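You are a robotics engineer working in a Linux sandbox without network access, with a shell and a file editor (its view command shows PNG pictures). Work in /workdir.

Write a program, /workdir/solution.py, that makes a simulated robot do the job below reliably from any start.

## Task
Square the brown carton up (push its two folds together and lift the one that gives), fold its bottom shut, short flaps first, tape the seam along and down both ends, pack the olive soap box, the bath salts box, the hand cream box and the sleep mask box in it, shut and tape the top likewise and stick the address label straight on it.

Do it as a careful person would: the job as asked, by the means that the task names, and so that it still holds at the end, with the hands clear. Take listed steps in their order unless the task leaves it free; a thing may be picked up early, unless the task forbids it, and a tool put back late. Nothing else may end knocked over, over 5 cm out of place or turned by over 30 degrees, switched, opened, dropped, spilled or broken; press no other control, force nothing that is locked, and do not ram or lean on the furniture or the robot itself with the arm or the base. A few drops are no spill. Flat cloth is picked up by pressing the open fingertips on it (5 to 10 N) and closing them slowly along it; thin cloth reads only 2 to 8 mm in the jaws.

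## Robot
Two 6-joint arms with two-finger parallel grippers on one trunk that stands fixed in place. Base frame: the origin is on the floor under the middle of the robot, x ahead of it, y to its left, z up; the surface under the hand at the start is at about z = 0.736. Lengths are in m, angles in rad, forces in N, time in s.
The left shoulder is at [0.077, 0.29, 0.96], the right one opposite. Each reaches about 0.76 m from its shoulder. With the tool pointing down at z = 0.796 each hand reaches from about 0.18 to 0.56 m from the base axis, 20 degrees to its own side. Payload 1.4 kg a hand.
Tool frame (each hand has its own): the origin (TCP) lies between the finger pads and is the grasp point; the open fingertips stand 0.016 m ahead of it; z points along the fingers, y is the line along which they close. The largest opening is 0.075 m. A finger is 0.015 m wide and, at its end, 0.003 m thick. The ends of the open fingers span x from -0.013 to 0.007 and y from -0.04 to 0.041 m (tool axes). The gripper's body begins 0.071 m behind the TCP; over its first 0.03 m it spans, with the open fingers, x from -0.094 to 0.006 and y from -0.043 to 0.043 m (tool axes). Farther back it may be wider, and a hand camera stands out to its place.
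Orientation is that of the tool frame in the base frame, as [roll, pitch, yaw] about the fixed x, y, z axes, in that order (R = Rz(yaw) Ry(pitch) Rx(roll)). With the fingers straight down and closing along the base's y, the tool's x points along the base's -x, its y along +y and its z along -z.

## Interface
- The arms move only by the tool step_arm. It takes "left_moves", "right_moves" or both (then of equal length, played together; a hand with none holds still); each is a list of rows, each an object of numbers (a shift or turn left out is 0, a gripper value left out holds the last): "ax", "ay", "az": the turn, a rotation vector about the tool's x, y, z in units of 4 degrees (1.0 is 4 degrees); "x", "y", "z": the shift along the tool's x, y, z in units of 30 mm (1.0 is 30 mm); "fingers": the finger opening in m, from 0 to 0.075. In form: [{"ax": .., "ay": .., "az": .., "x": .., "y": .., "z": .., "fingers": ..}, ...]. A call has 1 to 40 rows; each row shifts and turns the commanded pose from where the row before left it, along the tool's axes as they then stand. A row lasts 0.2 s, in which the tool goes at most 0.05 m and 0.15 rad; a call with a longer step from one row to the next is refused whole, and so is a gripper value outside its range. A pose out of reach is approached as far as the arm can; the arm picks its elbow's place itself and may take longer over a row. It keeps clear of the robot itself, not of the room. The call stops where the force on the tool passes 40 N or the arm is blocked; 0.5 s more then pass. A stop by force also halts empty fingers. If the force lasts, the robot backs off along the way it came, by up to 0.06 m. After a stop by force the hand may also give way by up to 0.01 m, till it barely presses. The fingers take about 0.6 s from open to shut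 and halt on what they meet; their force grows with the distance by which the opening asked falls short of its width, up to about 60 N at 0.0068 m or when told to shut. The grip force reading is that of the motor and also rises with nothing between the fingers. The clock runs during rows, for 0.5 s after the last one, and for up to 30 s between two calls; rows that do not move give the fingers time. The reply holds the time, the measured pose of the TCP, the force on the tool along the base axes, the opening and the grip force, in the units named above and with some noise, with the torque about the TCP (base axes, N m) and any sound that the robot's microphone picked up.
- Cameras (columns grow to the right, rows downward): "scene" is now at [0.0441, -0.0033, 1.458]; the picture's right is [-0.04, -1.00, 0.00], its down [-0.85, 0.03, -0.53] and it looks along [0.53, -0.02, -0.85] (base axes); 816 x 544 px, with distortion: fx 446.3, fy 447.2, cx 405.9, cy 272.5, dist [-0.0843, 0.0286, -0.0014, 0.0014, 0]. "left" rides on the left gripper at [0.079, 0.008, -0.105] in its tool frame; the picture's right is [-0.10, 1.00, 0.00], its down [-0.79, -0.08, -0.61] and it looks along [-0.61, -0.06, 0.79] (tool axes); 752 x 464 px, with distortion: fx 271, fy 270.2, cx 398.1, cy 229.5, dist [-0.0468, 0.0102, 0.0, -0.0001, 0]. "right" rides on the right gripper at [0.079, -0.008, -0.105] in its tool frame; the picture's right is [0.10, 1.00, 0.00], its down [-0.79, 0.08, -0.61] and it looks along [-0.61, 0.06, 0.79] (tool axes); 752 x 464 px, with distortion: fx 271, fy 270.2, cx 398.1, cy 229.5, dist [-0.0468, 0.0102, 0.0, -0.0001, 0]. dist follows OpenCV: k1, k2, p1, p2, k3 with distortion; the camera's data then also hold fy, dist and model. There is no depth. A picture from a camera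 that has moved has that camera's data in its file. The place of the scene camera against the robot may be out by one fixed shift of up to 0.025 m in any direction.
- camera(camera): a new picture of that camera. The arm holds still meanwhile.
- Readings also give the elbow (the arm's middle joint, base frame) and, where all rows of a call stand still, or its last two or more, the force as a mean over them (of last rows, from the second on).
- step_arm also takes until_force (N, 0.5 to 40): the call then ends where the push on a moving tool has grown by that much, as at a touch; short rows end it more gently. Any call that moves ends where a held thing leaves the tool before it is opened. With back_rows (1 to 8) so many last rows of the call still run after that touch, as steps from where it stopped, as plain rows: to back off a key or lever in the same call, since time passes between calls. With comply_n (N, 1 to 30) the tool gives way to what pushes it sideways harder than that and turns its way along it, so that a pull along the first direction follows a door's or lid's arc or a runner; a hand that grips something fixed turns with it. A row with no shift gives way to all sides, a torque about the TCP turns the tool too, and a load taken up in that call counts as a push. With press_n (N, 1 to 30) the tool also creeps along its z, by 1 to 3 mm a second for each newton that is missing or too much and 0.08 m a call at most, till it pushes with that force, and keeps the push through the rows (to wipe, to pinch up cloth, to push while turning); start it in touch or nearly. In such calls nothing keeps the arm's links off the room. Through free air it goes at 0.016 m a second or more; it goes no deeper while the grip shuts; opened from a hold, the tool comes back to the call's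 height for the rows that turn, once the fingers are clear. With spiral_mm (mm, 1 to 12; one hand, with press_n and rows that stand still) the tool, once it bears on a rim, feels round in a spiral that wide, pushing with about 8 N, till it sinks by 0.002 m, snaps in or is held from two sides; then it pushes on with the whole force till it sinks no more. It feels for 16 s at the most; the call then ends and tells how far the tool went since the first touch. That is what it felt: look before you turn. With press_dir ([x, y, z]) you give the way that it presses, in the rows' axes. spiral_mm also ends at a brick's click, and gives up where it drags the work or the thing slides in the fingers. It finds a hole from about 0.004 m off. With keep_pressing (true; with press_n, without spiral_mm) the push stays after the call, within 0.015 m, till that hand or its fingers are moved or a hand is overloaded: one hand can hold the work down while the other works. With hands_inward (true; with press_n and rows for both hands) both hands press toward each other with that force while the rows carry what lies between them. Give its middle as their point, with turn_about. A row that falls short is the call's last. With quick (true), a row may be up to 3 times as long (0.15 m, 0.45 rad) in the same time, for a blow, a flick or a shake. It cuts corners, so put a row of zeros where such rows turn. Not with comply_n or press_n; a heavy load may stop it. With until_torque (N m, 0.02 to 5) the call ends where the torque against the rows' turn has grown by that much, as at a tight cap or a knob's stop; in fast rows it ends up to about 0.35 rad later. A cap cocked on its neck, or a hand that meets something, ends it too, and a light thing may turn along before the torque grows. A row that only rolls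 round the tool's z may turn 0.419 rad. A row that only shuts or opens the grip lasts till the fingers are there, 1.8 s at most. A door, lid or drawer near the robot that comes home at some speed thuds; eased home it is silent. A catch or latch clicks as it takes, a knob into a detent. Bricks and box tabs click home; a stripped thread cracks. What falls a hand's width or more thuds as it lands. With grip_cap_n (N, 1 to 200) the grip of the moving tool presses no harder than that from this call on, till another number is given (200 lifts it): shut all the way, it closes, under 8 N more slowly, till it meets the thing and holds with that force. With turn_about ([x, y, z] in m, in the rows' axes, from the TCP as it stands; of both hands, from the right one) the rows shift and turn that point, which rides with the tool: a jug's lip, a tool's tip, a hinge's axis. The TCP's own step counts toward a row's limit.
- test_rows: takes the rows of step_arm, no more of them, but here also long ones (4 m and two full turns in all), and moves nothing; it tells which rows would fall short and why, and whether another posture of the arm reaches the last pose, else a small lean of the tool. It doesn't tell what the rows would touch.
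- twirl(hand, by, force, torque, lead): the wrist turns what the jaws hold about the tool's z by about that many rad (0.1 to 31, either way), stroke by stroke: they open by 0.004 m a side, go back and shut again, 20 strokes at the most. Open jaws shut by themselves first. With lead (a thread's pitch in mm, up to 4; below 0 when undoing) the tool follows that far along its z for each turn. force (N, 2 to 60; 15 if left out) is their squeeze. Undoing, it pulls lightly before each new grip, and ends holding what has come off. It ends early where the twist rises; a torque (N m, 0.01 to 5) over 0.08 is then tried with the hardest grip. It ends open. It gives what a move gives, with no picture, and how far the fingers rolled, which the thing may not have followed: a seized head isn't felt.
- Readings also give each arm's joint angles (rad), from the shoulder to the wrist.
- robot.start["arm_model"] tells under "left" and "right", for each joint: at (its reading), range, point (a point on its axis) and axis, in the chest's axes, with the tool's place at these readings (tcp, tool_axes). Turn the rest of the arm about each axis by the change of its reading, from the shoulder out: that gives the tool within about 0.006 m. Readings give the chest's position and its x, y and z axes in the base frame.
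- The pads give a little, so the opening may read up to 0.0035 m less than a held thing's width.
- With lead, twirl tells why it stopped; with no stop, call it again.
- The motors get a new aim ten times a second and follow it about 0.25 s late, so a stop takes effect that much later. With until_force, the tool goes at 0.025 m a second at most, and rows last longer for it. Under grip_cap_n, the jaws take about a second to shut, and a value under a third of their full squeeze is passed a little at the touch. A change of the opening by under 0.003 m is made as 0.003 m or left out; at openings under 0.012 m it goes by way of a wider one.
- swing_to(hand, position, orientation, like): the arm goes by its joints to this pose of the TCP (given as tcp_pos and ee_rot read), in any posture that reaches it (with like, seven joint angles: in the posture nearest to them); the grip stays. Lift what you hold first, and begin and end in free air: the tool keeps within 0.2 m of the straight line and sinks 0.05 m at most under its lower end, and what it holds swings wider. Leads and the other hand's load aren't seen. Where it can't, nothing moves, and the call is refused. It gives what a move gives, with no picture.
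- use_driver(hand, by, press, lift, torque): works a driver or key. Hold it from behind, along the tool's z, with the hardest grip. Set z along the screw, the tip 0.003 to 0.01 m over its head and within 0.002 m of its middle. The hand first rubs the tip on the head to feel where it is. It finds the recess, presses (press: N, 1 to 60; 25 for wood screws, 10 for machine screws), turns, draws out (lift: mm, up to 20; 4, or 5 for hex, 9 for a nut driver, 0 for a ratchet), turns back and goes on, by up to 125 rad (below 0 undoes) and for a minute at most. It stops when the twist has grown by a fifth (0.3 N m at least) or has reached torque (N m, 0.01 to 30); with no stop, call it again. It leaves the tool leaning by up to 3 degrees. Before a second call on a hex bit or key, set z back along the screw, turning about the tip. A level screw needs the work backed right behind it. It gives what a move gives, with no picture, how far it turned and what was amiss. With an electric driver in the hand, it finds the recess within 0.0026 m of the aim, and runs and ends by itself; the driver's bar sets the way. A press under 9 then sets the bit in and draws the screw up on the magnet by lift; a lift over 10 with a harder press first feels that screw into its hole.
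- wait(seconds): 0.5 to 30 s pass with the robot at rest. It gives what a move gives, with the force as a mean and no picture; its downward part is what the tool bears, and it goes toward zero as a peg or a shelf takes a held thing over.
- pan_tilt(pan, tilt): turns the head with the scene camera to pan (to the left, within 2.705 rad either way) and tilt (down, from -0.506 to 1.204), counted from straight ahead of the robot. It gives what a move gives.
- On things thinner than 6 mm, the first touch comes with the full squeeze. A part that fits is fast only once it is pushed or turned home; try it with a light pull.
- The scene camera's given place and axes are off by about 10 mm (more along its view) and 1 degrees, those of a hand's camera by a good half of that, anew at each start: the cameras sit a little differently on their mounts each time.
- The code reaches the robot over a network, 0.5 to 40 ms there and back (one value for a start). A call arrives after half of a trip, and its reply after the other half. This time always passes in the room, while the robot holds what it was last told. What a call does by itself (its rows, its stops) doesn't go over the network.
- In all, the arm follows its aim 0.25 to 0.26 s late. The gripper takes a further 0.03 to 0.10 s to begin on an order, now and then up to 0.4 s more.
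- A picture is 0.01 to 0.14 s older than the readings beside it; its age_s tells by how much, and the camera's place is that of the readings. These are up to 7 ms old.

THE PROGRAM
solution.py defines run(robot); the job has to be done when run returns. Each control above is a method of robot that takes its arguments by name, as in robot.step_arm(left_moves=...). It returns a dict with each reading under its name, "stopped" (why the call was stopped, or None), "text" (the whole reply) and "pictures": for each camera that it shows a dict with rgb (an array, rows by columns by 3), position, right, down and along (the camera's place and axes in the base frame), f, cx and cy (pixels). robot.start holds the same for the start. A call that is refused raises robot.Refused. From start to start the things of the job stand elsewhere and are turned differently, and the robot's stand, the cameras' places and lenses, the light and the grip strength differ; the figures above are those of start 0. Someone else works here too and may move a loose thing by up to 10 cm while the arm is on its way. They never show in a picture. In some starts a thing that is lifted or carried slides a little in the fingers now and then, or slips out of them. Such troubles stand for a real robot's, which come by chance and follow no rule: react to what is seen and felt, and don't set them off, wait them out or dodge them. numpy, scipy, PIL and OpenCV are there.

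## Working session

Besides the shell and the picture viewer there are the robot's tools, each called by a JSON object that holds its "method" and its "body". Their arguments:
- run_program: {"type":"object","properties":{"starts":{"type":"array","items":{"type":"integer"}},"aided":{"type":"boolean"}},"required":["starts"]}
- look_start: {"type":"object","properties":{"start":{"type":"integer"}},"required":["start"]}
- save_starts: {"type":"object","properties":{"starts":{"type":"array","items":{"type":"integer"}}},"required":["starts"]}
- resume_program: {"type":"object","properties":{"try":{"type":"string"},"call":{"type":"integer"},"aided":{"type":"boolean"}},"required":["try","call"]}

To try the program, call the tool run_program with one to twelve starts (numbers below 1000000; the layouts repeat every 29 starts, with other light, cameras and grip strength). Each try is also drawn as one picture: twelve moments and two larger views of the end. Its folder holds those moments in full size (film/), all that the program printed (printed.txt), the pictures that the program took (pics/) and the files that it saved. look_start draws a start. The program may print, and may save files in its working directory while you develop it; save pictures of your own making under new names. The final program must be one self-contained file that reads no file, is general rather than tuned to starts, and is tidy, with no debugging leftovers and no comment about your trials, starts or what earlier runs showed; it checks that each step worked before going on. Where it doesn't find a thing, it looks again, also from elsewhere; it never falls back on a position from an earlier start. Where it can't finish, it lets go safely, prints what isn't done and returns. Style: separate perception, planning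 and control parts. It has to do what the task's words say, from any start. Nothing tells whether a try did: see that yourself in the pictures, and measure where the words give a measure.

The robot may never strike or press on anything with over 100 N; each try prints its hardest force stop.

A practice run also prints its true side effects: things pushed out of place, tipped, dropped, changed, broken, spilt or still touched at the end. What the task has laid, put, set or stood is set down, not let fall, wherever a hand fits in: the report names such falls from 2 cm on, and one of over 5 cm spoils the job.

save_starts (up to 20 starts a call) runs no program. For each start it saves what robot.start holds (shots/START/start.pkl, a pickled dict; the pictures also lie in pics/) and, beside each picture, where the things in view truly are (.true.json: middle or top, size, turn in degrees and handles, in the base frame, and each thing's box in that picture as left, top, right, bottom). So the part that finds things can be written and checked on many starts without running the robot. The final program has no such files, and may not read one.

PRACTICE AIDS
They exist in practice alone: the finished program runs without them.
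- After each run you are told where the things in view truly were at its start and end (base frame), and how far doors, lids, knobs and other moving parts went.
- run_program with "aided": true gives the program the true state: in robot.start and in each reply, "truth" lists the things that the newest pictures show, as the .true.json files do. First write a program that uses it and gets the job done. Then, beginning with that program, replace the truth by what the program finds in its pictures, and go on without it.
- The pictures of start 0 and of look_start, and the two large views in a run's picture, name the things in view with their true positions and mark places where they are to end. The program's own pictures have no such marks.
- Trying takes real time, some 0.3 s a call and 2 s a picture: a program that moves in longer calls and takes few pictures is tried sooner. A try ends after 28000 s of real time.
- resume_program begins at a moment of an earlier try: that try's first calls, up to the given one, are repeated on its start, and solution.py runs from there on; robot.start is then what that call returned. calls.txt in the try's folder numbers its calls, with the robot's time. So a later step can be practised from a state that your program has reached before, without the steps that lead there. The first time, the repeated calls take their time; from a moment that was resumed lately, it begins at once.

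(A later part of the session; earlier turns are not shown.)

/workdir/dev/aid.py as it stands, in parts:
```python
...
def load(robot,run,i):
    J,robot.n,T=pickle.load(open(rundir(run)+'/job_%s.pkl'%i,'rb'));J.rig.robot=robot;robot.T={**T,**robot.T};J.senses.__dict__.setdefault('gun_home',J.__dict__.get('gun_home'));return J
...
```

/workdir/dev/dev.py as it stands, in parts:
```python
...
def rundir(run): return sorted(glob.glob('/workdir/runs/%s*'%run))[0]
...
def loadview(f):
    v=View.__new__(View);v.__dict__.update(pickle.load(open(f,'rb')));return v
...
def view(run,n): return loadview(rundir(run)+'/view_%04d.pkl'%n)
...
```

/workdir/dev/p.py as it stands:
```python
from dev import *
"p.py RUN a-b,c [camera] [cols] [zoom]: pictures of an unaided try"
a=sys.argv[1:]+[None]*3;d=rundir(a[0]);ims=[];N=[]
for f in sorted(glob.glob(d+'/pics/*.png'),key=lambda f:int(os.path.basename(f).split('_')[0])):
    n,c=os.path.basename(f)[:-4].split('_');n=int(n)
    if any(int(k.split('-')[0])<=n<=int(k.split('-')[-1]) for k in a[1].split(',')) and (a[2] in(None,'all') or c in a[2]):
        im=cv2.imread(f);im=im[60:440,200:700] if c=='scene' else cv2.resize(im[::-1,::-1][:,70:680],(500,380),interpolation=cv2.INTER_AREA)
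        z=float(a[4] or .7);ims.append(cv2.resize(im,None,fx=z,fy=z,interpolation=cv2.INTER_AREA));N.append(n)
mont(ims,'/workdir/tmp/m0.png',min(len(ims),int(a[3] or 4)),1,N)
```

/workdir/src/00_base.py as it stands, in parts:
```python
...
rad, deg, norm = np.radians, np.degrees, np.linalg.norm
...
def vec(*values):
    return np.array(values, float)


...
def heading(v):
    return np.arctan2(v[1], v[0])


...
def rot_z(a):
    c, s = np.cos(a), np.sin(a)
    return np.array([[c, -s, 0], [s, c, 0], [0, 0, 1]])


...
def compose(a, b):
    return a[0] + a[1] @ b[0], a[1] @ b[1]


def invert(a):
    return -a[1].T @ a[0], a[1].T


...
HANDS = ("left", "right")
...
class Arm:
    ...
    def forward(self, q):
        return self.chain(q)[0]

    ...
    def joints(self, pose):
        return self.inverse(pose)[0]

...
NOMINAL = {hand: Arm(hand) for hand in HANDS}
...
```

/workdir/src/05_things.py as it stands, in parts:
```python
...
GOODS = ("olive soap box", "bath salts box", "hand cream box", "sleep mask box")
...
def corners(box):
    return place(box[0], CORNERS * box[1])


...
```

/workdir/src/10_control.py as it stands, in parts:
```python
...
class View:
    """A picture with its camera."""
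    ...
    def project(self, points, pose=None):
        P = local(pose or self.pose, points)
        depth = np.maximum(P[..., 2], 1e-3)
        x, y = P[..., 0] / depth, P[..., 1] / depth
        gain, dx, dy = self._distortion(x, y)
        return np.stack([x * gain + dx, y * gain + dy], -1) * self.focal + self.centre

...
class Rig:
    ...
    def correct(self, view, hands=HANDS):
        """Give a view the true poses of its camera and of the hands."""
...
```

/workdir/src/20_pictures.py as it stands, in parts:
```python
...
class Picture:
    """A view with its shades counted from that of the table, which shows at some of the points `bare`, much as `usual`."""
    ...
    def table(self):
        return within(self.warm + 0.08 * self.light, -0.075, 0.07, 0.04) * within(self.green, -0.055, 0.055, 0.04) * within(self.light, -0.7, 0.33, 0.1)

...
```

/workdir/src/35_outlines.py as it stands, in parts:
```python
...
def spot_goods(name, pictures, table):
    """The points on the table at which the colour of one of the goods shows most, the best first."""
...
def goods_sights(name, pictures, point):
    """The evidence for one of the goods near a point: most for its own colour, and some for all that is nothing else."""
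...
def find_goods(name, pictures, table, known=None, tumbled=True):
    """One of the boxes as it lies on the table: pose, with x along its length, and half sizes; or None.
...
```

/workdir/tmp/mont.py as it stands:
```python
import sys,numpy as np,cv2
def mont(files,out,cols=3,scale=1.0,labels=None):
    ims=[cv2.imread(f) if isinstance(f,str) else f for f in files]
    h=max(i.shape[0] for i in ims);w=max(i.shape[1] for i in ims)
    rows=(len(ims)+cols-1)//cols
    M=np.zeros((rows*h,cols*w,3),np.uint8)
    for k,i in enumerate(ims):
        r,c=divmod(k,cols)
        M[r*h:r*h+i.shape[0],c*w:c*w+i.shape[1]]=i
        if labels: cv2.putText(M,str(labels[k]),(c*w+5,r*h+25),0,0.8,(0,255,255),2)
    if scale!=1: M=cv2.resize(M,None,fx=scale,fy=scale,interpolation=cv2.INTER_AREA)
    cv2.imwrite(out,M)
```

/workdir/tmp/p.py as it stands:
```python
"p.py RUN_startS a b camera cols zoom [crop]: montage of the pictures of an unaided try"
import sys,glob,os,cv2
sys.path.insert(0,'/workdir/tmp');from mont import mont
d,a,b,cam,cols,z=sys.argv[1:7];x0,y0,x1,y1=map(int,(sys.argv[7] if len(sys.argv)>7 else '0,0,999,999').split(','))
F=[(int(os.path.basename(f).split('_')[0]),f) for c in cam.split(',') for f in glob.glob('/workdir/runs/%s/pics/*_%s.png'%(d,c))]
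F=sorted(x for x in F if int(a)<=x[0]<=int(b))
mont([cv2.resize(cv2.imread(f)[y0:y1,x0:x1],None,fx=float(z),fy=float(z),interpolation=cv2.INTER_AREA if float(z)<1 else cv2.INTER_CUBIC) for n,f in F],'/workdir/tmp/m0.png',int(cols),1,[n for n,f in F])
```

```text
truly, at the start (base frame, m): brown carton middle [0.471, -0.213, 0.744], turned -80.0 degrees; olive soap box middle [0.5, 0.076, 0.758], turned 79.0 degrees; brown carton inside top [0.427, -0.22, 0.826], turned -80.0 degrees; bath salts box middle [0.37, -0.016, 0.763], turned -117.0 degrees; hand cream box middle [0.474, -0.027, 0.758], turned 146.0 degrees; sleep mask box middle [0.72, 0.098, 0.756], turned 148.0 degrees; address label middle [0.595, -0.009, 0.818], turned -97.0 degrees; brown carton left bottom flap middle [0.379, -0.198, 0.751], turned to 0.0 degrees (shut 90.0, open 0.0); brown carton front bottom flap middle [0.381, -0.228, 0.744], turned to 0.0 degrees (shut 90.0, open 0.0); twine spool middle [0.508, 0.288, 0.789], turned -95.0 degrees; brown carton left wall middle [0.466, -0.183, 0.751], turned to 2.0 degrees (shut 90.0, open 0.0); brown carton back bottom flap middle [0.407, -0.386, 0.754], turned to 0.0 degrees (shut 90.0, open 0.0); brown carton left top flap middle [0.552, -0.168, 0.751], turned to 0.0 degrees (shut 90.0, open 0.0); brown carton front top flap middle [0.561, -0.198, 0.744], turned to 0.0 degrees (shut 90.0, open 0.0); brown carton back wall middle [0.497, -0.37, 0.754], turned to 178.0 degrees (shut 90.0, open 0.0); label feeder middle [0.621, -0.013, 0.78], turned -97.0 degrees
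truly, at the end (base frame, m): brown carton middle [0.486, -0.219, 0.795], turned -84.0 degrees; address label middle [0.372, -0.229, 0.848], turned -173.0 degrees; brown carton right top flap middle [0.412, -0.299, 0.842], turned to 90.0 degrees (shut 90.0, open 0.0); brown carton right wall middle [0.417, -0.34, 0.795], turned to 89.2 degrees (shut 90.0, open 0.0); red tape gun middle [0.515, -0.558, 0.771], turned 17.0 degrees; brown carton back top flap middle [0.364, -0.234, 0.845], turned to 90.2 degrees (shut 90.0, open 0.0); brown carton front top flap middle [0.446, -0.223, 0.845], turned to 90.2 degrees (shut 90.0, open 0.0); brown carton back wall middle [0.324, -0.238, 0.795], turned to 90.8 degrees (shut 90.0, open 0.0); note pad middle [0.414, -0.778, 0.748], turned -103.0 degrees; brown carton left top flap middle [0.398, -0.158, 0.842], turned to 90.0 degrees (shut 90.0, open 0.0)
truly, parts that move: brown carton left bottom flap turns from 90 (shut) to 0 (open) degrees: 0 at the start, -39 to 134.7 on the way, 89.7 at the end; brown carton front bottom flap turns from 90 (shut) to 0 (open) degrees: 0 at the start, -2.7 to 90.3 on the way, 90 at the end; brown carton left wall turns from 90 (shut) to 0 (open) degrees: 2 at the start, 2 to 135 on the way, 89.2 at the end; brown carton back bottom flap turns from 90 (shut) to 0 (open) degrees: 0 at the start, -2 to 90.3 on the way, 90 at the end; brown carton left top flap turns from 90 (shut) to 0 (open) degrees: 0 at the start, -1 to 133.2 on the way, 90 at the end; brown carton front top flap turns from 90 (shut) to 0 (open) degrees: 0 at the start, -3.6 to 90.3 on the way, 90.2 at the end; brown carton back wall turns from 90 (shut) to 0 (open) degrees: 178 at the start, 45 to 178 on the way, 90.8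 at the end; brown carton back top flap turns from 90 (shut) to 0 (open) degrees: 0 at the start, -2.4 to 90.3 on the way, 90.2 at the end
Trouble with shutting and taping the top: the tape gun in the hand is not to be seen.
Trouble with shutting and taping the top: the tape gun in the hand is not to be seen.
Trouble with shutting and taping the top: the right hand has lost its hold.
All done.

start 319: the program ran to its end; ended at 1354 s after 727 calls; force stops 0; side effects: none; picture: runs/129_start319/film.png
truly, at the start (base frame, m): brown carton middle [0.432, -0.17, 0.738], turned -104.0 degrees; olive soap box middle [0.35, 0.076, 0.752], turned 108.0 degrees; brown carton inside top [0.389, -0.159, 0.82], turned -104.0 degrees; bath salts box middle [0.347, 0.195, 0.757], turned -50.0 degrees; hand cream box middle [0.48, 0.068, 0.752], turned -93.0 degrees; sleep mask box middle [0.474, 0.229, 0.75], turned -176.0 degrees; address label middle [0.607, 0.041, 0.811], turned -107.0 degrees; brown carton left bottom flap middle [0.355, -0.119, 0.745], turned to 0.0 degrees (shut 90.0, open 0.0); brown carton front bottom flap middle [0.343, -0.148, 0.738], turned to 0.0 degrees (shut 90.0, open 0.0); brown carton left wall middle [0.439, -0.14, 0.745], turned to 2.0 degrees (shut 90.0, open 0.0); brown carton back bottom flap middle [0.305, -0.303, 0.747], turned to 0.0 degrees (shut 90.0, open 0.0); brown carton left top flap middle [0.524, -0.161, 0.745], turned to 0.0 degrees (shut 90.0, open 0.0); brown carton back wall middle [0.394, -0.325, 0.747], turned to 178.0 degrees (shut 90.0, open 0.0); brown carton front top flap middle [0.521, -0.192, 0.738], turned to 0.0 degrees (shut 90.0, open 0.0); twine spool middle [0.457, 0.327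, 0.778], turned -95.0 degrees; brown carton back top flap middle [0.482, -0.347, 0.747], turned to 0.0 degrees (shut 90.0, open 0.0)
truly, at the end (base frame, m): brown carton middle [0.493, -0.124, 0.788], turned -59.0 degrees; address label middle [0.396, -0.181, 0.841], turned -147.0 degrees; red tape gun middle [0.451, -0.532, 0.765], turned 14.0 degrees; brown carton right top flap middle [0.459, -0.228, 0.835], turned to 90.0 degrees (shut 90.0, open 0.0); note pad middle [0.351, -0.738, 0.742], turned -103.0 degrees; brown carton right wall middle [0.481, -0.263, 0.788], turned to 89.1 degrees (shut 90.0, open 0.0); brown carton back top flap middle [0.388, -0.189, 0.839], turned to 90.2 degrees (shut 90.0, open 0.0); brown carton back wall middle [0.353, -0.21, 0.789], turned to 90.9 degrees (shut 90.0, open 0.0); brown carton front top flap middle [0.458, -0.144, 0.839], turned to 90.2 degrees (shut 90.0, open 0.0); toilet roll middle [0.579, -0.768, 0.784], turned -65.0 degrees
truly, parts that move: brown carton left bottom flap turns from 90 (shut) to 0 (open) degrees: 0 at the start, -38.1 to 131.3 on the way, 89.7 at the end; brown carton front bottom flap turns from 90 (shut) to 0 (open) degrees: 0 at the start, -3.7 to 90.3 on the way, 90 at the end; brown carton left wall turns from 90 (shut) to 0 (open) degrees: 2 at the start, 2 to 131.7 on the way, 89.1 at the end; brown carton back bottom flap turns from 90 (shut) to 0 (open) degrees: 0 at the start, -1.5 to 90.3 on the way, 90 at the end; brown carton left top flap turns from 90 (shut) to 0 (open) degrees: 0 at the start, -3.6 to 126.9 on the way, 90 at the end; brown carton back wall turns from 90 (shut) to 0 (open) degrees: 178 at the start, 48.3 to 178 on the way, 90.9 at the end; brown carton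 front top flap turns from 90 (shut) to 0 (open) degrees: 0 at the start, -2.6 to 90.3 on the way, 90.2 at the end; brown carton back top flap turns from 90 (shut) to 0 (open) degrees: 0 at the start, -2.1 to 90.3 on the way, 90.2 at the end
Trouble with packing the sleep mask box: the sleep mask box is not where it was.
All done.

start 320: the program ran to its end; ended at 1252 s after 694 calls; force stops 0; side effects: none; picture: runs/129_start320/film.png
truly, at the start (base frame, m): brown carton middle [0.458, -0.155, 0.733], turned -73.0 degrees; olive soap box middle [0.402, 0.045, 0.746], turned -75.0 degrees; brown carton inside top [0.415, -0.168, 0.815], turned -73.0 degrees; bath salts box middle [0.312, 0.086, 0.75], turned -59.0 degrees; hand cream box middle [0.317, 0.202, 0.746], turned 105.0 degrees; sleep mask box middle [0.444, 0.127, 0.744], turned -176.0 degrees; address label middle [0.562, 0.077, 0.807], turned -121.0 degrees; twine spool middle [0.411, 0.301, 0.776], turned -89.0 degrees; brown carton left bottom flap middle [0.365, -0.152, 0.74], turned to 0.0 degrees (shut 90.0, open 0.0); brown carton front bottom flap middle [0.37, -0.182, 0.733], turned to 0.0 degrees (shut 90.0, open 0.0); brown carton left wall middle [0.449, -0.127, 0.74], turned to 2.0 degrees (shut 90.0, open 0.0); label feeder middle [0.584, 0.064, 0.769], turned -121.0 degrees; toilet roll middle [0.631, 0.294, 0.783], turned 91.0 degrees; brown carton back bottom flap middle [0.417, -0.335, 0.743], turned to 0.0 degrees (shut 90.0, open 0.0); brown carton left top flap middle [0.533, -0.101, 0.74], turned to 0.0 degrees (shut 90.0, open 0.0); brown carton front top flap middle [0.545, -0.129, 0.733], turned to 0.0 degrees (shut 90.0, open 0.0)
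truly, at the end (base frame, m): brown carton middle [0.491, -0.133, 0.784], turned -59.0 degrees; address label middle [0.394, -0.195, 0.837], turned -149.0 degrees; red tape gun middle [0.516, -0.509, 0.761], turned 27.0 degrees; brown carton right top flap middle [0.458, -0.237, 0.831], turned to 90.0 degrees (shut 90.0, open 0.0); brown carton back top flap middle [0.387, -0.198, 0.834], turned to 90.2 degrees (shut 90.0, open 0.0); brown carton right wall middle [0.479, -0.272, 0.784], turned to 89.2 degrees (shut 90.0, open 0.0); brown carton back wall middle [0.352, -0.218, 0.784], turned to 90.8 degrees (shut 90.0, open 0.0); note pad middle [0.414, -0.769, 0.738], turned -97.0 degrees; brown carton front top flap middle [0.457, -0.154, 0.834], turned to 90.2 degrees (shut 90.0, open 0.0)
truly, parts that move: brown carton left bottom flap turns from 90 (shut) to 0 (open) degrees: 0 at the start, -41.1 to 128.9 on the way, 89.7 at the end; brown carton front bottom flap turns from 90 (shut) to 0 (open) degrees: 0 at the start, -3.1 to 90.3 on the way, 90 at the end; brown carton left wall turns from 90 (shut) to 0 (open) degrees: 2 at the start, 2 to 129.6 on the way, 89.2 at the end; brown carton back bottom flap turns from 90 (shut) to 0 (open) degrees: 0 at the start, -1.3 to 90.3 on the way, 90 at the end; brown carton left top flap turns from 90 (shut) to 0 (open) degrees: 0 at the start, -1.8 to 128.8 on the way, 90 at the end; brown carton front top flap turns from 90 (shut) to 0 (open) degrees: 0 at the start, -0.5 to 90.3 on the way, 90.2 at the end; brown carton back wall turns from 90 (shut) to 0 (open) degrees: 178 at the start, 50.4 to 178 on the way, 90.8 at the end; brown carton back top flap turns from 90 (shut) to 0 (open) degrees: 0 at the start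, -2.5 to 90.3 on the way, 90.2 at the end
All done.

start 321: the program ran to its end; ended at 1505 s after 821 calls; force stops 0; side effects: supply label is still touched; picture: runs/129_start321/film.png
truly, at the start (base frame, m): brown carton middle [0.534, -0.117, 0.742], turned -97.0 degrees; olive soap box middle [0.438, 0.154, 0.756], turned 140.0 degrees; brown carton inside top [0.489, -0.112, 0.824], turned -97.0 degrees; bath salts box middle [0.462, 0.265, 0.761], turned -42.0 degrees; hand cream box middle [0.529, 0.102, 0.756], turned -77.0 degrees; sleep mask box middle [0.625, 0.311, 0.754], turned -54.0 degrees; address label middle [0.644, 0.173, 0.816], turned -111.0 degrees; brown carton left bottom flap middle [0.451, -0.077, 0.749], turned to 0.0 degrees (shut 90.0, open 0.0); brown carton front bottom flap middle [0.443, -0.106, 0.742], turned to 0.0 degrees (shut 90.0, open 0.0); brown carton back bottom flap middle [0.423, -0.265, 0.752], turned to 0.0 degrees (shut 90.0, open 0.0); brown carton left wall middle [0.537, -0.087, 0.749], turned to 2.0 degrees (shut 90.0, open 0.0); brown carton right bottom flap middle [0.424, -0.295, 0.745], turned to -0.0 degrees (shut 90.0, open 0.0); twine spool middle [0.523, 0.396, 0.783], turned -86.0 degrees; brown carton back wall middle [0.514, -0.276, 0.752], turned to 178.0 degrees (shut 90.0, open 0.0); brown carton left top flap middle [0.624, -0.098, 0.749], turned to 0.0 degrees (shut 90.0, open 0.0); label feeder middle [0.668, 0.164, 0.778], turned -111.0 degrees
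truly, at the end (base frame, m): brown carton middle [0.565, -0.113, 0.793], turned -59.0 degrees; address label middle [0.423, 0.163, 1.197], turned -144.0 degrees; brown carton right top flap middle [0.531, -0.215, 0.84], turned to 90.0 degrees (shut 90.0, open 0.0); brown carton back top flap middle [0.459, -0.175, 0.843], turned to 90.3 degrees (shut 90.0, open 0.0); brown carton back wall middle [0.424, -0.196, 0.793], turned to 90.0 degrees (shut 90.0, open 0.0); brown carton right wall middle [0.551, -0.25, 0.793], turned to 90.0 degrees (shut 90.0, open 0.0); note pad middle [0.588, -0.672, 0.747], turned -94.0 degrees
truly, parts that move: brown carton left bottom flap turns from 90 (shut) to 0 (open) degrees: 0 at the start, -40.6 to 132 on the way, 89.7 at the end; brown carton front bottom flap turns from 90 (shut) to 0 (open) degrees: 0 at the start, -3 to 90.3 on the way, 90 at the end; brown carton back bottom flap turns from 90 (shut) to 0 (open) degrees: 0 at the start, -1.5 to 90.3 on the way, 90 at the end; brown carton left wall turns from 90 (shut) to 0 (open) degrees: 2 at the start, 2 to 132.2 on the way, 90 at the end; brown carton right bottom flap turns from 90 (shut) to 0 (open) degrees: -0 at the start, -5.4 to 117.8 on the way, 89.7 at the end; brown carton back wall turns from 90 (shut) to 0 (open) degrees: 178 at the start, 47.8 to 178 on the way, 90 at the end; brown carton left top flap turns from 90 (shut) to 0 (open) degrees: 0 at the start, -1.2 to 130.1 on the way, 90 at the end; brown carton front top flap turns from 90 (shut) to 0 (open) degrees: 0 at the start, -1.4 to 90.3 on the way, 90.3 at the end
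Trouble with sticking the label on: the arms have no room for it.
Trouble with sticking the label on: the arms have no room for it.
Trouble with sticking the label on: the arms have no room for it.
Trouble with sticking the label on: the arms have no room for it.
Trouble with sticking the label on: the arms have no room for it.
Trouble with sticking the label on: the arms have no room for it.
Trouble with sticking the label on: the arms have no room for it.
Trouble with sticking the label on: the arms have no room for it.
Not done: sticking the label on.

start 322: the program ran to its end; ended at 1619 s after 915 calls; force stops 0; side effects: none; picture: runs/129_start322/film.png
truly, at the start (base frame, m): brown carton middle [0.402, -0.277, 0.737], turned -98.0 degrees; olive soap box middle [0.38, 0.002, 0.749], turned 7.0 degrees; brown carton inside top [0.358, -0.271, 0.819], turned -98.0 degrees; bath salts box middle [0.526, 0.123, 0.754], turned 6.0 degrees; hand cream box middle [0.365, -0.089, 0.749], turned 144.0 degrees; sleep mask box middle [0.411, 0.133, 0.748], turned 153.0 degrees; address label middle [0.631, -0.038, 0.81], turned -83.0 degrees; brown carton left bottom flap middle [0.32, -0.235, 0.744], turned to 0.0 degrees (shut 90.0, open 0.0); brown carton front bottom flap middle [0.312, -0.264, 0.737], turned to 0.0 degrees (shut 90.0, open 0.0); brown carton left wall middle [0.407, -0.247, 0.744], turned to 2.0 degrees (shut 90.0, open 0.0); brown carton left top flap middle [0.493, -0.259, 0.744], turned to 0.0 degrees (shut 90.0, open 0.0); brown carton back bottom flap middle [0.29, -0.423, 0.747], turned to 0.0 degrees (shut 90.0, open 0.0); brown carton front top flap middle [0.493, -0.289, 0.737], turned to 0.0 degrees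 (shut 90.0, open 0.0); brown carton back wall middle [0.381, -0.435, 0.747], turned to 178.0 degrees (shut 90.0, open 0.0); twine spool middle [0.481, 0.225, 0.777], turned -96.0 degrees; brown carton back top flap middle [0.471, -0.448, 0.747], turned to 0.0 degrees (shut 90.0, open 0.0)
truly, at the end (base frame, m): brown carton middle [0.438, -0.172, 0.788], turned -75.0 degrees; address label middle [0.329, -0.195, 0.84], turned -165.0 degrees; brown carton right top flap middle [0.376, -0.263, 0.834], turned to 90.0 degrees (shut 90.0, open 0.0); red tape gun middle [0.432, -0.628, 0.764], turned 5.0 degrees; brown carton right wall middle [0.387, -0.302, 0.788], turned to 89.2 degrees (shut 90.0, open 0.0); brown carton back top flap middle [0.319, -0.205, 0.838], turned to 90.2 degrees (shut 90.0, open 0.0); brown carton front top flap middle [0.399, -0.183, 0.838], turned to 90.2 degrees (shut 90.0, open 0.0); brown carton back wall middle [0.28, -0.215, 0.788], turned to 90.8 degrees (shut 90.0, open 0.0); brown carton left top flap middle [0.342, -0.125, 0.834], turned to 89.9 degrees (shut 90.0, open 0.0); note pad middle [0.353, -0.838, 0.741], turned -104.0 degrees
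truly, parts that move: brown carton left bottom flap turns from 90 (shut) to 0 (open) degrees: 0 at the start, -43.7 to 133.6 on the way, 89.7 at the end; brown carton front bottom flap turns from 90 (shut) to 0 (open) degrees: 0 at the start, -3.4 to 90.3 on the way, 90 at the end; brown carton left wall turns from 90 (shut) to 0 (open) degrees: 2 at the start, 2 to 130.2 on the way, 89.2 at the end; brown carton left top flap turns from 90 (shut) to 0 (open) degrees: 0 at the start, -1.3 to 123.3 on the way, 89.9 at the end; brown carton back bottom flap turns from 90 (shut) to 0 (open) degrees: 0 at the start, -5.3 to 90.3 on the way, 90 at the end; brown carton front top flap turns from 90 (shut) to 0 (open) degrees: 0 at the start, -3.4 to 90.3 on the way, 90.2 at the end; brown carton back wall turns from 90 (shut) to 0 (open) degrees: 178 at the start, 49.8 to 178 on the way, 90.8 at the end; brown carton back top flap turns from 90 (shut) to 0 (open) degrees: 0 at the start, -2.9 to 90.3 on the way, 90.2 at the end
Trouble with packing the olive soap box: the olive soap box is not where it was.
All done.

start 323: the program ran to its end; ended at 1467 s after 793 calls; force stops 0; side effects: none; picture: runs/129_start323/film.png
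truly, at the start (base frame, m): brown carton middle [0.474, -0.181, 0.741], turned -88.0 degrees; olive soap box middle [0.349, -0.011, 0.755], turned 148.0 degrees; brown carton inside top [0.429, -0.182, 0.822], turned -88.0 degrees; bath salts box middle [0.313, 0.107, 0.76], turned 126.0 degrees; hand cream box middle [0.467, 0.001, 0.755], turned -37.0 degrees; sleep mask box middle [0.471, 0.157, 0.753], turned 58.0 degrees; address label middle [0.582, 0.032, 0.814], turned -88.0 degrees; twine spool middle [0.439, 0.278, 0.78], turned -88.0 degrees; brown carton left bottom flap middle [0.385, -0.154, 0.747], turned to 0.0 degrees (shut 90.0, open 0.0); brown carton front bottom flap middle [0.382, -0.184, 0.741], turned to 0.0 degrees (shut 90.0, open 0.0); brown carton back bottom flap middle [0.387, -0.344, 0.75], turned to 0.0 degrees (shut 90.0, open 0.0); brown carton left wall middle [0.473, -0.151, 0.747], turned to 2.0 degrees (shut 90.0, open 0.0); label feeder middle [0.608, 0.033, 0.776], turned -88.0 degrees; brown carton back wall middle [0.479, -0.341, 0.75], turned to 178.0 degrees (shut 90.0, open 0.0); brown carton left top flap middle [0.56, -0.148, 0.747], turned to 0.0 degrees (shut 90.0, open 0.0); brown carton front top flap middle [0.565, -0.178, 0.741], turned to 0.0 degrees (shut 90.0, open 0.0)
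truly, at the end (base frame, m): brown carton middle [0.517, -0.187, 0.791], turned -76.0 degrees; address label middle [0.408, -0.218, 0.844], turned -166.0 degrees; brown carton right top flap middle [0.454, -0.277, 0.838], turned to 90.0 degrees (shut 90.0, open 0.0); brown carton right wall middle [0.464, -0.317, 0.791], turned to 89.2 degrees (shut 90.0, open 0.0); red tape gun middle [0.508, -0.565, 0.768], turned 7.0 degrees; brown carton back top flap middle [0.398, -0.219, 0.842], turned to 90.2 degrees (shut 90.0, open 0.0); brown carton back wall middle [0.359, -0.229, 0.791], turned to 90.8 degrees (shut 90.0, open 0.0); brown carton front top flap middle [0.478, -0.197, 0.842], turned to 90.2 degrees (shut 90.0, open 0.0); brown carton left top flap middle [0.421, -0.139, 0.838], turned to 90.0 degrees (shut 90.0, open 0.0); note pad middle [0.463, -0.792, 0.745], turned -96.0 degrees; twine spool middle [0.439, 0.278, 0.78], turned -88.0 degrees
truly, parts that move: brown carton left bottom flap turns from 90 (shut) to 0 (open) degrees: 0 at the start, -38.4 to 130.5 on the way, 89.7 at the end; brown carton front bottom flap turns from 90 (shut) to 0 (open) degrees: 0 at the start, -3.5 to 90.3 on the way, 90 at the end; brown carton back bottom flap turns from 90 (shut) to 0 (open) degrees: 0 at the start, -1.6 to 90.3 on the way, 90 at the end; brown carton left wall turns from 90 (shut) to 0 (open) degrees: 2 at the start, 2 to 134.1 on the way, 89.2 at the end; brown carton back wall turns from 90 (shut) to 0 (open) degrees: 178 at the start, 45.9 to 178 on the way, 90.8 at the end; brown carton left top flap turns from 90 (shut) to 0 (open) degrees: 0 at the start, -2.6 to 134 on the way, 90 at the end; brown carton front top flap turns from 90 (shut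) to 0 (open) degrees: 0 at the start, -4.3 to 90.3 on the way, 90.2 at the end; brown carton back top flap turns from 90 (shut) to 0 (open) degrees: 0 at the start, -3.2 to 90.3 on the way, 90.2 at the end
Trouble with packing the bath salts box: the bath salts box is not where it was.
All done.
```

```bash
cd /workdir; grep camera runs/129_start316/calls.txt | tail -75 | awk '{printf "%s ",$1}'; echo; grep -n "def box" -A22 src/45_senses.py; grep -n "^def near" -A8 src/*.py | cut -d- -f3-; awk '/^def goods_sights/,/^def fit_gun/' src/35_outlines.py
```

```text
488 489 496 497 498 499 500 501 502 503 504 505 506 507 508 509 510 515 516 523 524 525 526 527 528 529 530 531 532 533 534 535 536 537 542 543 550 551 552 553 554 555 556 557 558 559 560 561 562 563 564 569 570 577 578 579 580 581 582 583 584 585 586 587 588 589 590 591 596 597 604 605 616 617 618 
66:    def box(self, expected, name, half, hand, may_be_hidden=False):
67-        box = find_goods(name, self.pictures("scene", hand), self.table, (expected, half), False)
68-        return expected if may_be_hidden and not box else near(found(box, name)[0], expected, name)
69-
70-    def label(self, expected):
71-        return near(fit_label(self.pictures("scene", "left"), expected), expected, "label")
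72-
73-    def held_label(self, expected):
74-        return fit_label(self.pictures("scene"), expected, (0.004, 0.004, 0.004, 0.1)) or expected
75-
76-    def calibrate(self, views, flat):
77-        """Find the robot's errors from views of the flat carton, and give that's true pose."""
78-        own = [[view for view in views if view.name == hand] for hand in HANDS]
79-        tips = [(mine[0], pixels) for mine, pixels in zip(own, map(find_fingertips, own)) if pixels is not None]
80-        for reaches in ((50, 50, 35, 20, 10, 5, 3, 3), (10, 5, 3, 3)):
81-            sightings = [pair for pair in ((view, sight_flat_carton(view, flat, reaches)) for view in views) if pair[1]]
82-            for camera, least in zip(CAMERAS, (1, 4, 4)):
83-                if sum(view.name == camera for view, _ in sightings) < least:
84-                    raise Unfinished("the %s camera does not see the flat carton" % camera)
85-            flat, misfit = calibrate(self.rig, flat, sightings, tips)
86-            for view in views:
87-                self.rig.correct(view)
88-        self.rig.aim = {hand: self.rig.pose(hand) for hand in HANDS}
src/45_senses.py:10:def near(seen, expected, name):
    """A pose that was seen, unless the thing has been moved."""
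    if np.max(np.divide(apart(found(seen, name), expected), (0.035, 0.3))) > 1:
        raise Unfinished("the %s is not where it was" % name)
    return seen


def doubts_at_rest(carton):
    rigid = carton.shut(LOWER) or carton.flaps[UPPER, LEFT] > 0.9
def goods_sights(name, pictures, point):
    """The evidence for one of the goods near a point: most for its own colour, and some for all that is nothing else."""
    sights = []
    for picture in facing(pictures, point, 6):
        foreign = [picture.print_of(other) for other in GOODS if other != name] + [picture.dark(), picture.board() * (0.5 if name == GOODS[2] else 1)]
        table_top = cv2.morphologyEx(picture.table(), cv2.MORPH_OPEN, np.ones((5, 5)))
        sights.append((picture, np.maximum(0.3 - 0.5 * np.max(foreign, 0) - 1.1 * table_top, 2 * picture.print_of(name) - 1), [0]))
    return sights


def find_goods(name, pictures, table, known=None, tumbled=True):
    """One of the boxes as it lies on the table: pose, with x along its length, and half sizes; or None.

    A box that is `known` has kept its size and, unless it may have `tumbled`, the face that it lies on."""
    half, floor = (known[1], known[0][0][2] - known[1][2]) if known else (USUAL_HALF[name], table.height)
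    faces = [0] + [face for face in (1, 2) if tumbled and abs(half[2 - face] - half[2]) > 0.004]

    def box(numbers):
        x, y, yaw, growth, face = numbers
        size = np.roll(half, int(face)) * (1 + np.clip(growth, -0.13, 0.13))
        return (vec(x, y, floor + size[2]), rot_z(yaw)), vec(max(size[:2]), min(size[:2]), size[2])

    def fit(middle):
        sights, starts = goods_sights(name, pictures, middle), [(*middle[:2], yaw, 0, face) for face in faces for yaw in rad([0, 60, 120])]
        numbers, quality = fit_outline(lambda numbers: [corners(box(numbers))], sights, starts, (0.012, 0.012, 0.5, 0.0 if known else 0.06, 0))
        place_is_taken = bool(known) and table.clearance(box(numbers)[0][0][None])[0] < 0
        return numbers, quality - 0.1 * place_is_taken

    numbers, quality = max(map(fit, spot_goods(name, pictures, table)), key=lambda one: one[1], default=(None, 0.0))
    if quality < 0.23:
        return None
    if known and known[0][1][:, 0] @ rot_z(numbers[2])[:, 0] < 0:
        numbers[2] += np.pi
    return box(numbers)


def fit_gun(pictures, pose, start, spread, prior):
```

```bash
cd /workdir && python3 - <<'E'
import glob,os
F=sorted((int(os.path.basename(f).split('_')[0]),os.path.basename(f).split('_')[1][0]) for f in glob.glob('runs/129_start316/pics/*.png'))
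print(' '.join('%d%s'%x for x in F[-45:]))
E
sed -n 1,66p src/45_senses.py; awk '/^def pick_box/,/^def put_box/' src/60_moves.py
```

```text
566r 567s 568l 569r 574s 575r 582s 583l 584r 585s 586l 587r 588s 589l 590r 591s 592l 593r 594s 595l 596r 601s 602r 609s 610l 611r 612s 613l 614r 615s 616l 617r 618s 619l 620r 621s 622l 623r 628s 629r 636s 637r 648s 649l 650r


# ======================================================================================
# Perception: looking at the work
# ======================================================================================

CAMERAS = ("scene",) + HANDS


def near(seen, expected, name):
    """A pose that was seen, unless the thing has been moved."""
    if np.max(np.divide(apart(found(seen, name), expected), (0.035, 0.3))) > 1:
        raise Unfinished("the %s is not where it was" % name)
    return seen


def doubts_at_rest(carton):
    rigid = carton.shut(LOWER) or carton.flaps[UPPER, LEFT] > 0.9
    untouched = carton.shut(LOWER) & (carton.flaps[UPPER] == 0)
    return doubts(height=0.0002 if untouched.all() else 0.001, angle=1.2 if rigid else 6,
                  flaps=8 * ~untouched if carton.stands() and not carton.shut(UPPER) else 2)


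class Senses:
    """Takes pictures and finds in them how a thing differs from what is expected of it."""

    def __init__(self, rig):
        self.rig, self.table, self.usual, self.gun_home = rig, None, {}, None

    def picture(self, view):
        return Picture(view, self.table.bare, self.usual.get(view.name))

    def pictures(self, *cameras):
        cameras = cameras or [camera for camera in CAMERAS if camera == "scene" or not len(self.rig.load[camera].balls)]
        return [self.picture(self.rig.look(camera)) for camera in cameras]

    def sights(self, pictures):
        return [CartonSight(picture, self.table) for picture in pictures]

    def lags(self, expected):
        """Where the hands are, less where they were aimed."""
        return {hand: self.rig.lag(hand) for hand in expected}

    def carton(self, expected):
        """The carton on the table."""
        sights = self.sights(self.pictures())
        carton = fit_carton(sights, expected, doubts_at_rest(expected))
        near(carton.wall(NEAR) if agreement(sights, carton) > 0.45 else None, expected.wall(NEAR), "carton")
        return carton

    def hanging(self, expected):
        """The carton as it hangs by its left flap."""
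        sights = self.sights(self.pictures("scene", "left"))
        carton = fit_carton(sights, expected, doubts(0.006, 0.006, 6, 6, 10, (1, 1, 1, 6)), lambda carton: carton.flap(LEFT))
        return found(carton if agreement(sights, carton) > 0.5 else None, "carton in the hand")

    def gun(self, expected):
        """The tape gun, about to be taken; where it lies the first time is its home."""
        gun = near(find_gun(self.pictures("scene", "right"), self.table), expected, "tape gun")
        self.gun_home = self.gun_home or gun
        return gun

    def gun_grip(self, expected):
        return found(find_gun_grip(self.pictures(*CAMERAS), self.rig.pose("right"), expected), "tape gun in the hand")

    def box(self, expected, name, half, hand, may_be_hidden=False):
def pick_box(do, hand, name, box, grip, around):
    """Take one of the goods. The fingers may come at it askew and nudge its neighbours, and draw it out sideways."""
    (pose, half), opening = box, min(2 * box[1][1] + 0.024, OPEN)
    askew = compose((do.choose(-0.5, 0.0, 0.5) * (opening / 2 - half[1]) * Y, rot_x(rad(do.choose(-12, 0, 12)))), grip)
    aside = vec(do.choose(-0.05, 0.0, 0.05), do.choose(-0.05, 0.0, 0.05), 0.0)

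    def at(shift, height):
        return compose(pose, shifted(askew, shift + height * UP))

    do.among([box] + around)
    do.travel(opening, **{hand: at(aside * X, 0.06)})
    pose = do.see("box", pose, name, half, hand)
    do.among([(pose, half)] + around)
    do.mind(2 * box_gaps(stacked(around), place(at(0, 0), TIP + np.outer((-1, 1), opening / 2 * Y))).min() - 0.006)
    do.move(0.02, settle=[hand], **{hand: at(0.8 * aside * X, 0.04)})
    do.move(0.012, **{hand: at(0, 0)})
    do.take(hand, 2 * half[1], load_of(grip, filling(half, 0.012), 1.0), GENTLE)
    do.among(around)
    do.move(0.0015, hold=2, **{hand: at(0, 0.007)})    # a box taken askew rocks square while the table still bears it
    do.move(0.012, **{hand: [at(0.8 * aside, 0.018), at(aside, 0.05)]})


def put_box(do, hand, box, grip, entry, around, look=None):
```

```bash
cd /workdir && rm -f tmp/m0.png; python3 tmp/p.py 129_start316 594 602 scene,left,right 3 0.62
```

```text
(no output)
```

View /workdir/tmp/m0.png

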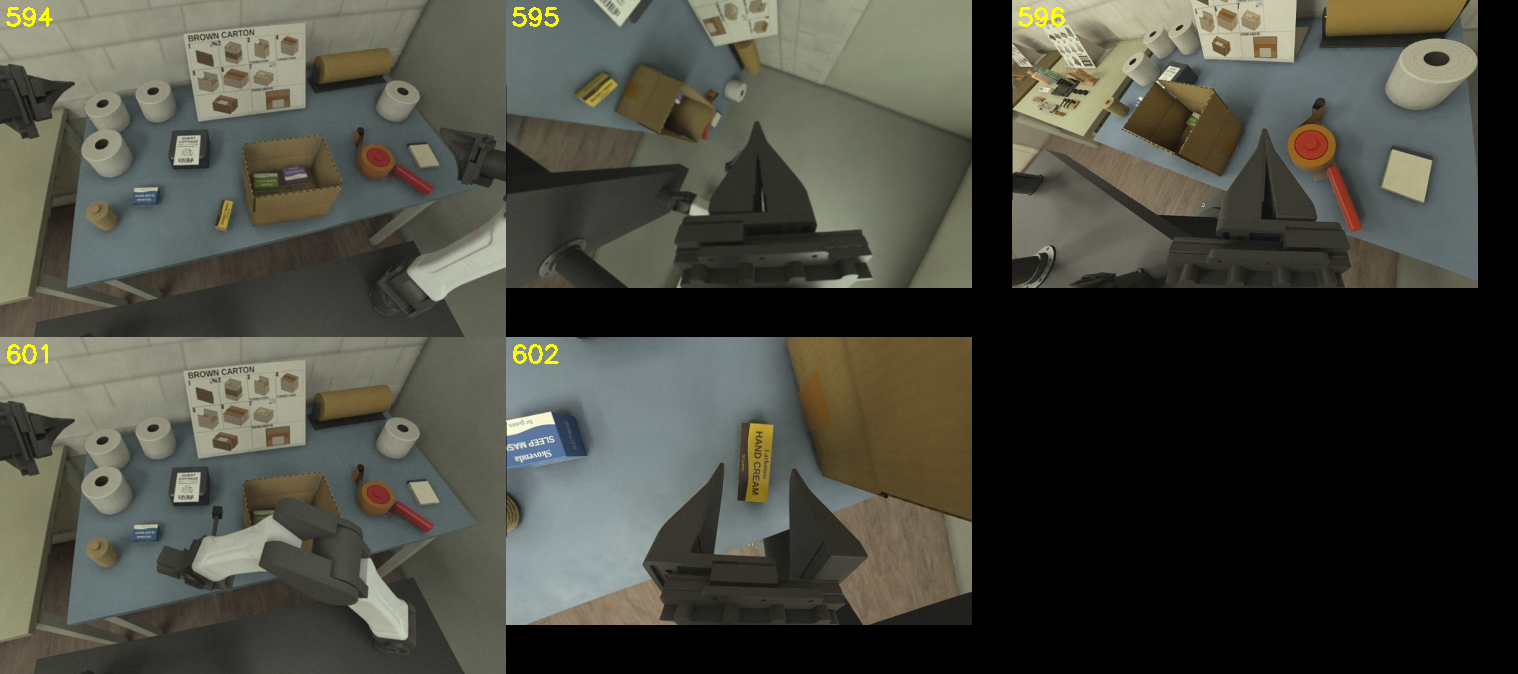

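```bash
cd /workdir && cat runs/129_start316/pics/602_right.json | tr -d ' \n' | cut -c1-600; echo; awk '/^class View/,/^class Rig|^def /' src/10_control.py src/20_pictures.py src/00_base.py | head -50; awk '/^def spot_goods/,/^def goods_sights/' src/35_outlines.py; awk '/^def fit_outline/,/^def spot_goods/' src/35_outlines.py | head -60; grep -n "def print_of" -A14 src/*.py | cut -d- -f3-; grep -n "def load" -A10 dev/aid.py; grep -n "def correct" -A10 src/10_control.py
```

```text
{"position":[0.3673,-0.0053,0.9481],"right":[-0.4109,-0.9091,-0.0681],"down":[-0.9059,0.3987,0.1426],"along":[-0.1025,0.1204,-0.9874],"f":271.0,"cx":398.1,"cy":229.5,"fy":270.2,"dist":[-0.0468,0.0102,0.0,-0.0001,0],"model":"radial","age_s":0.055}

class View:
    """A picture with its camera."""

    def __init__(self, name, picture, q, give, widths):
        self.name, self.q, self.give, self.widths, self.rgb = name, q, give, widths, picture["rgb"]
        self.told = (np.array(picture["position"], float),
                     Rotation.from_matrix(np.column_stack([picture[k] for k in ("right", "down", "along")])).as_matrix())
        self.pose, self.hands, self.balls = self.told, {}, {}
        self.focal = vec(picture["f"], picture.get("fy", picture["f"]))
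        self.centre = vec(picture["cx"], picture["cy"])
        self.dist = np.array(picture.get("dist", np.zeros(5)), float)

    def _distortion(self, x, y):
        k1, k2, p1, p2, k3 = self.dist
        r = np.minimum(x * x + y * y, 4.0)
        return 1 + r * (k1 + r * (k2 + r * k3)), 2 * p1 * x * y + p2 * (r + 2 * x * x), p1 * (r + 2 * y * y) + 2 * p2 * x * y

    def project(self, points, pose=None):
        P = local(pose or self.pose, points)
        depth = np.maximum(P[..., 2], 1e-3)
        x, y = P[..., 0] / depth, P[..., 1] / depth
        gain, dx, dy = self._distortion(x, y)
        return np.stack([x * gain + dx, y * gain + dy], -1) * self.focal + self.centre

    def rays(self, pixels):
        xd, yd = np.moveaxis((np.asarray(pixels, float) - self.centre) / self.focal, -1, 0)
        x, y = xd, yd
        for _ in range(10):
            gain, dx, dy = self._distortion(x, y)
            x, y = (xd - dx) / gain, (yd - dy) / gain
        return np.stack([x, y, np.ones_like(x)], -1) @ self.pose[1].T


class Rig:
def spot_goods(name, pictures, table):
    """The points on the table at which the colour of one of the goods shows most, the best first."""
    grid = plan_grid(0.005, table.height + 0.025)
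    votes = plan_view(pictures, lambda picture: picture.print_of(name), grid) * (table.inset(grid) > -0.02) * (norm(grid[..., :2], axis=-1) < 0.88)
    votes = cv2.GaussianBlur(votes, (0, 0), 3) - cv2.GaussianBlur(votes, (0, 0), 12)
    votes -= cv2.dilate(cv2.blur(plan_view(pictures, Picture.red, grid), (3, 3)), np.ones((19, 19)))
    peaks = (votes == cv2.dilate(votes, np.ones((21, 21)))) & (votes > max(0.06, votes.max() / 3))
    return grid[peaks][np.argsort(-votes[peaks])[:3]]


def goods_sights(name, pictures, point):
def fit_outline(shape, sights, starts, spread, prior=0.01):
    """The numbers at which the parts shape(numbers) cover the most evidence, and the mean evidence under them.

    A sight is a picture, its evidence from -1 to 1, and the keys of the parts that this is about."""
    def sums(x, images):
        parts = shape(x)
        return vec(*(covered(picture.view, image, [parts[k] for k in which]) for (picture, _, which), image in zip(sights, images)))

    if not sights:
        return starts[0], -1.0
    evidence, shown = [picture.open * image for picture, image, _ in sights], [picture.open for picture, _, _ in sights]
    areas = sums(starts[0], shown) + 200
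    weights = 1 / np.sqrt(areas) / np.sqrt(areas).sum()

    def cover(x):
        return 0.001 / prior * weights @ sums(x, evidence)

    x, _ = max((search(cover, start, spread, np.inf, 15 + 4 * len(start), 1) for start in starts), key=lambda fits: fits[1])
    return x, weights @ sums(x, evidence) / (weights @ (sums(x, shown) + 50))


def plan_view(pictures, mask, grid):
    """The mean of a mask over the pictures that show each point of a grid."""
    total, count = np.zeros((2,) + grid.shape[:-1], np.float32)
    for picture in pictures:
        pixels = picture.view.project(grid)
        total += sample(mask(picture) * picture.open, pixels)
        count += sample(picture.open, pixels)
    return total / (count + 0.15 * len(pictures))


def peak(grid, scores):
    return grid[np.unravel_index(scores.argmax(), scores.shape)]


def spot_goods(name, pictures, table):
src/20_pictures.py:107:    def print_of(self, name):
        """1 where the main colour of one of the goods shows."""
        warm, green = self.warm, self.green
        margins = ((green - 0.12, green - 0.33 * warm - 0.02),
                   (-0.11 - green, 0.3 - warm, -green + 0.5 * warm - 0.05),
                   (green + 0.25 * warm + 0.2 * np.clip(self.light, 0, 0.3) - 0.335, green - 0.41 * warm + 0.27, 0.33 * warm - green),
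                   (-0.1 - warm, green - 0.5 * warm + 0.03))[GOODS.index(name)]
        return within(np.min(margins, 0), 0.0, 9.0, 0.03)


class Table:
    """The table top's height and outline, and the room that is taken by whatever stands on it."""

    CELL, LEVELS = 0.01, 30

82:def load(robot,run,i):
83-    J,robot.n,T=pickle.load(open(rundir(run)+'/job_%s.pkl'%i,'rb'));J.rig.robot=robot;robot.T={**T,**robot.T};J.senses.__dict__.setdefault('gun_home',J.__dict__.get('gun_home'));return J
84-def quiet():
85-    "everything goes to log.txt; only troubles are printed"
86-    import builtins;P=builtins.print
87-    def pr(*a,**k):
88-        if 'file' in k: return P(*a,**k)
89-        t=' '.join(map(str,a))
90-        with open('log.txt','a') as f: P(t,file=f)
91-        if t.startswith(('Trouble','UNFIN','The label')): P(t[:130])
92-    builtins.print=pr
109:    def correct(self, view, hands=HANDS):
110-        """Give a view the true poses of its camera and of the hands."""
111-        for hand in hands:
112-            q = self.arm[hand].from_reading(view.q[hand]) + view.give[hand]
113-            view.hands[hand] = self.arm[hand].forward(q)
114-            if hands is HANDS:
115-                view.balls[hand] = self.arm[hand].balls(q, view.widths[hand])
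116-        mount = self.mount[view.name]
117-        view.pose = compose(view.told, (mount[:3], turn(mount[3:])))
118-        if view.name != "scene":
119-            view.pose = compose(view.hands[view.name], compose(invert(NOMINAL[view.name].forward(view.q[view.name])), view.pose))
```

```bash
cd /workdir && sed -n '/^class Picture/,/def print_of/p' src/20_pictures.py; sed -n '/def survey/,/^    def find(/p' src/80_job.py
```

```text
class Picture:
    """A view with its shades counted from that of the table, which shows at some of the points `bare`, much as `usual`."""

    def __init__(self, view, bare, usual=None):
        self.view, self.open, pixels = view, unhidden(view), view.project(bare)
        values = sample(shades(view), pixels)[sample(self.open, pixels) > 0.99]
        values = values if usual is None else values[(np.abs(values - usual) < (0.3, 0.07, 0.04)).all(1)]
        self.base = coolest_common(values) if len(values) > 40 else np.zeros(3) if usual is None else usual

    @lru_cache(3)
    def layers(self):
        """The three shades; they are kept for the last few pictures only, to save memory."""
        return np.moveaxis(shades(self.view) - np.float32(self.base), -1, 0).copy()

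    light, warm, green = (property(lambda self, index=index: self.layers()[index]) for index in range(3))

    def table(self):
        return within(self.warm + 0.08 * self.light, -0.075, 0.07, 0.04) * within(self.green, -0.055, 0.055, 0.04) * within(self.light, -0.7, 0.33, 0.1)

    def board(self):
        return within(self.warm, 0.42, 2.0, 0.2) * within(self.green, -0.15, 0.25, 0.1)

    def white(self):
        return within(self.warm, 0.1, 0.4, 0.05) * within(self.green, -0.09, 0.09, 0.04) * within(self.light, 0.1, 3.0, 0.2)

    def dark(self):
        return within(self.warm, 0.05, 0.25, 0.04) * within(self.green, -0.09, 0.09, 0.04) * within(self.light, -3.0, -0.3, 0.15)

    def red(self):
        return within(self.warm, 0.5, 4.0, 0.2) * within(self.green, -2.0, -0.15, 0.1)

    def orange(self):
        return within(self.warm, 0.88, 4.0, 0.15) * within(self.green, -0.15, 2.0, 0.1)

    def print_of(self, name):
    def survey(self):
        """Look at the table with all cameras, calibrate the robot on the flat carton, and find the things."""
        rig, senses = self.rig, self.senses
        for hand in HANDS:
            rig.anchor(hand)
        rig.sweep(dict.fromkeys(HANDS, OPEN), **{hand: [rig.arm[hand].joints(ASIDE[hand])] for hand in HANDS})
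        rig.turn_head(-0.2, 1.0)
        first = [Picture(rig.look(), plan_grid(0.01, ROUGH_TABLE_HEIGHT)[25:55, 50:130].reshape(-1, 3))]
        self.table = senses.table = Table(first[0], ROUGH_TABLE_HEIGHT)
        flat = found(find_flat_carton(first[0], self.table), "flat carton")
        self.table.carve(first, [(flat, FLAT_HALF + 0.008)])
        goods = [point for name in GOODS for point in spot_goods(name, first, self.table)[:1]]
        beside = {"left": np.median(goods or [flat[0] + 0.35 * Y], 0), "right": (find_gun(first, self.table) or shifted(flat, -0.3 * Y))[0]}
        views = [first[0].view]
        for hand in HANDS:
            space = Space(rig, self.table, [])
            views += self.tour(hand, space.viewpoints(hand, flat[0], 8), space.viewpoints(hand, beside[hand], 3, (0.3, 0.4)))
        views.append(rig.look())
        flat = senses.calibrate(views, flat)
        self.table = senses.table = Table(senses.picture(views[-1]), flat[0][2])
        pictures = [senses.picture(view) for view in views]
        senses.usual = {camera: np.median([picture.base for picture in pictures if picture.view.name == camera], 0) for camera in CAMERAS}
        self.goods = {name: found(find_goods(name, pictures, self.table), name) for name in GOODS}
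        self.gun = found(find_gun(pictures, self.table), "tape gun")
        self.label = found(find_label(pictures, self.table), "label")
        self.carton = lying(flat, rad(2))
        self.table.carve(pictures, self.things("carton") + within_frame(self.gun, [GUN_ROOM])
                         + [(flat, FLAT_HALF), (self.label, LABEL_HALF + 0.03 * UP)])
        self.rest()

    def find(self, name, finder, places):
```

```bash
cd /workdir && cat > tmp/u1.py <<'E'
import sys,glob,os,json,pickle;sys.path.insert(0,'/workdir/dev')
from aid import *
from dev import mont
def job(run,i): return pickle.load(open(rundir(run)+'/job_%s.pkl'%i,'rb'))[0]
def uview(J,run,n,name,qs,widths):
    f='/workdir/runs/%s/pics/%03d_%s'%(run,n,name);p=json.load(open(f+'.json'));p['rgb']=cv2.imread(f+'.png')[...,::-1].copy()
    v=View(name,p,qs,{h:np.zeros(6) for h in HANDS},widths)
    if qs: J.rig.correct(v)
    return v
def qof(J,run,n,hand,ref):
    v=uview(J,run,n,hand,None,None);m=compose(invert(NOMINAL[hand].forward(ref.q[hand])),ref.told)
    return NOMINAL[hand].joints(compose(v.told,invert(m)))
if __name__=='__main__':
    from dev import loadview
    J=job('128_start1041',6);run='129_start316'
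    V=[loadview(f) for f in sorted(glob.glob(rundir('128_start1041')+'/view_*.pkl'))[:20]];ref={v.name:v for v in V}
    qs={'left':qof(J,run,595,'left',ref['left']),'right':qof(J,run,602,'right',ref['right'])};w={'left':0,'right':0.06}
    P=[Picture(uview(J,run,n,c,qs,w),J.table.bare) for n,c in((601,'scene'),(602,'right'))]
    name=GOODS[2];known=((vec(.373,.007,.748),rot_z(rad(157))),J.goods[name][1]);print(known[1])
    print(spot_goods(name,P,J.table));b=find_goods(name,P,J.table,known,False);print(b and (b[0][0],deg(heading(b[0][1][:,0]))))
    S=goods_sights(name,P,known[0][0]);ims=[]
    for p,e,_ in S:
        im=cv2.cvtColor(np.uint8(np.clip(127+127*e*p.open,0,255)),8)
        for bb,c in((known,(0,255,0)),(b,(0,0,255))):
            if bb: cv2.polylines(im,[cv2.convexHull(np.int32(p.view.project(corners(bb))))],1,c)
        ims.append(im)
    mont(ims,'/workdir/tmp/m0.png',2,1,[0,1])
E
rm -f tmp/m0.png; python3 tmp/u1.py
```

```text
[0.0407 0.0163 0.0144]
[[ 0.33   -0.205   0.7578]
 [ 0.375   0.      0.7578]
 [ 0.435  -0.1     0.7578]]
(array([ 0.3494, -0.215 ,  0.748 ]), np.float64(173.39482238386992))
```

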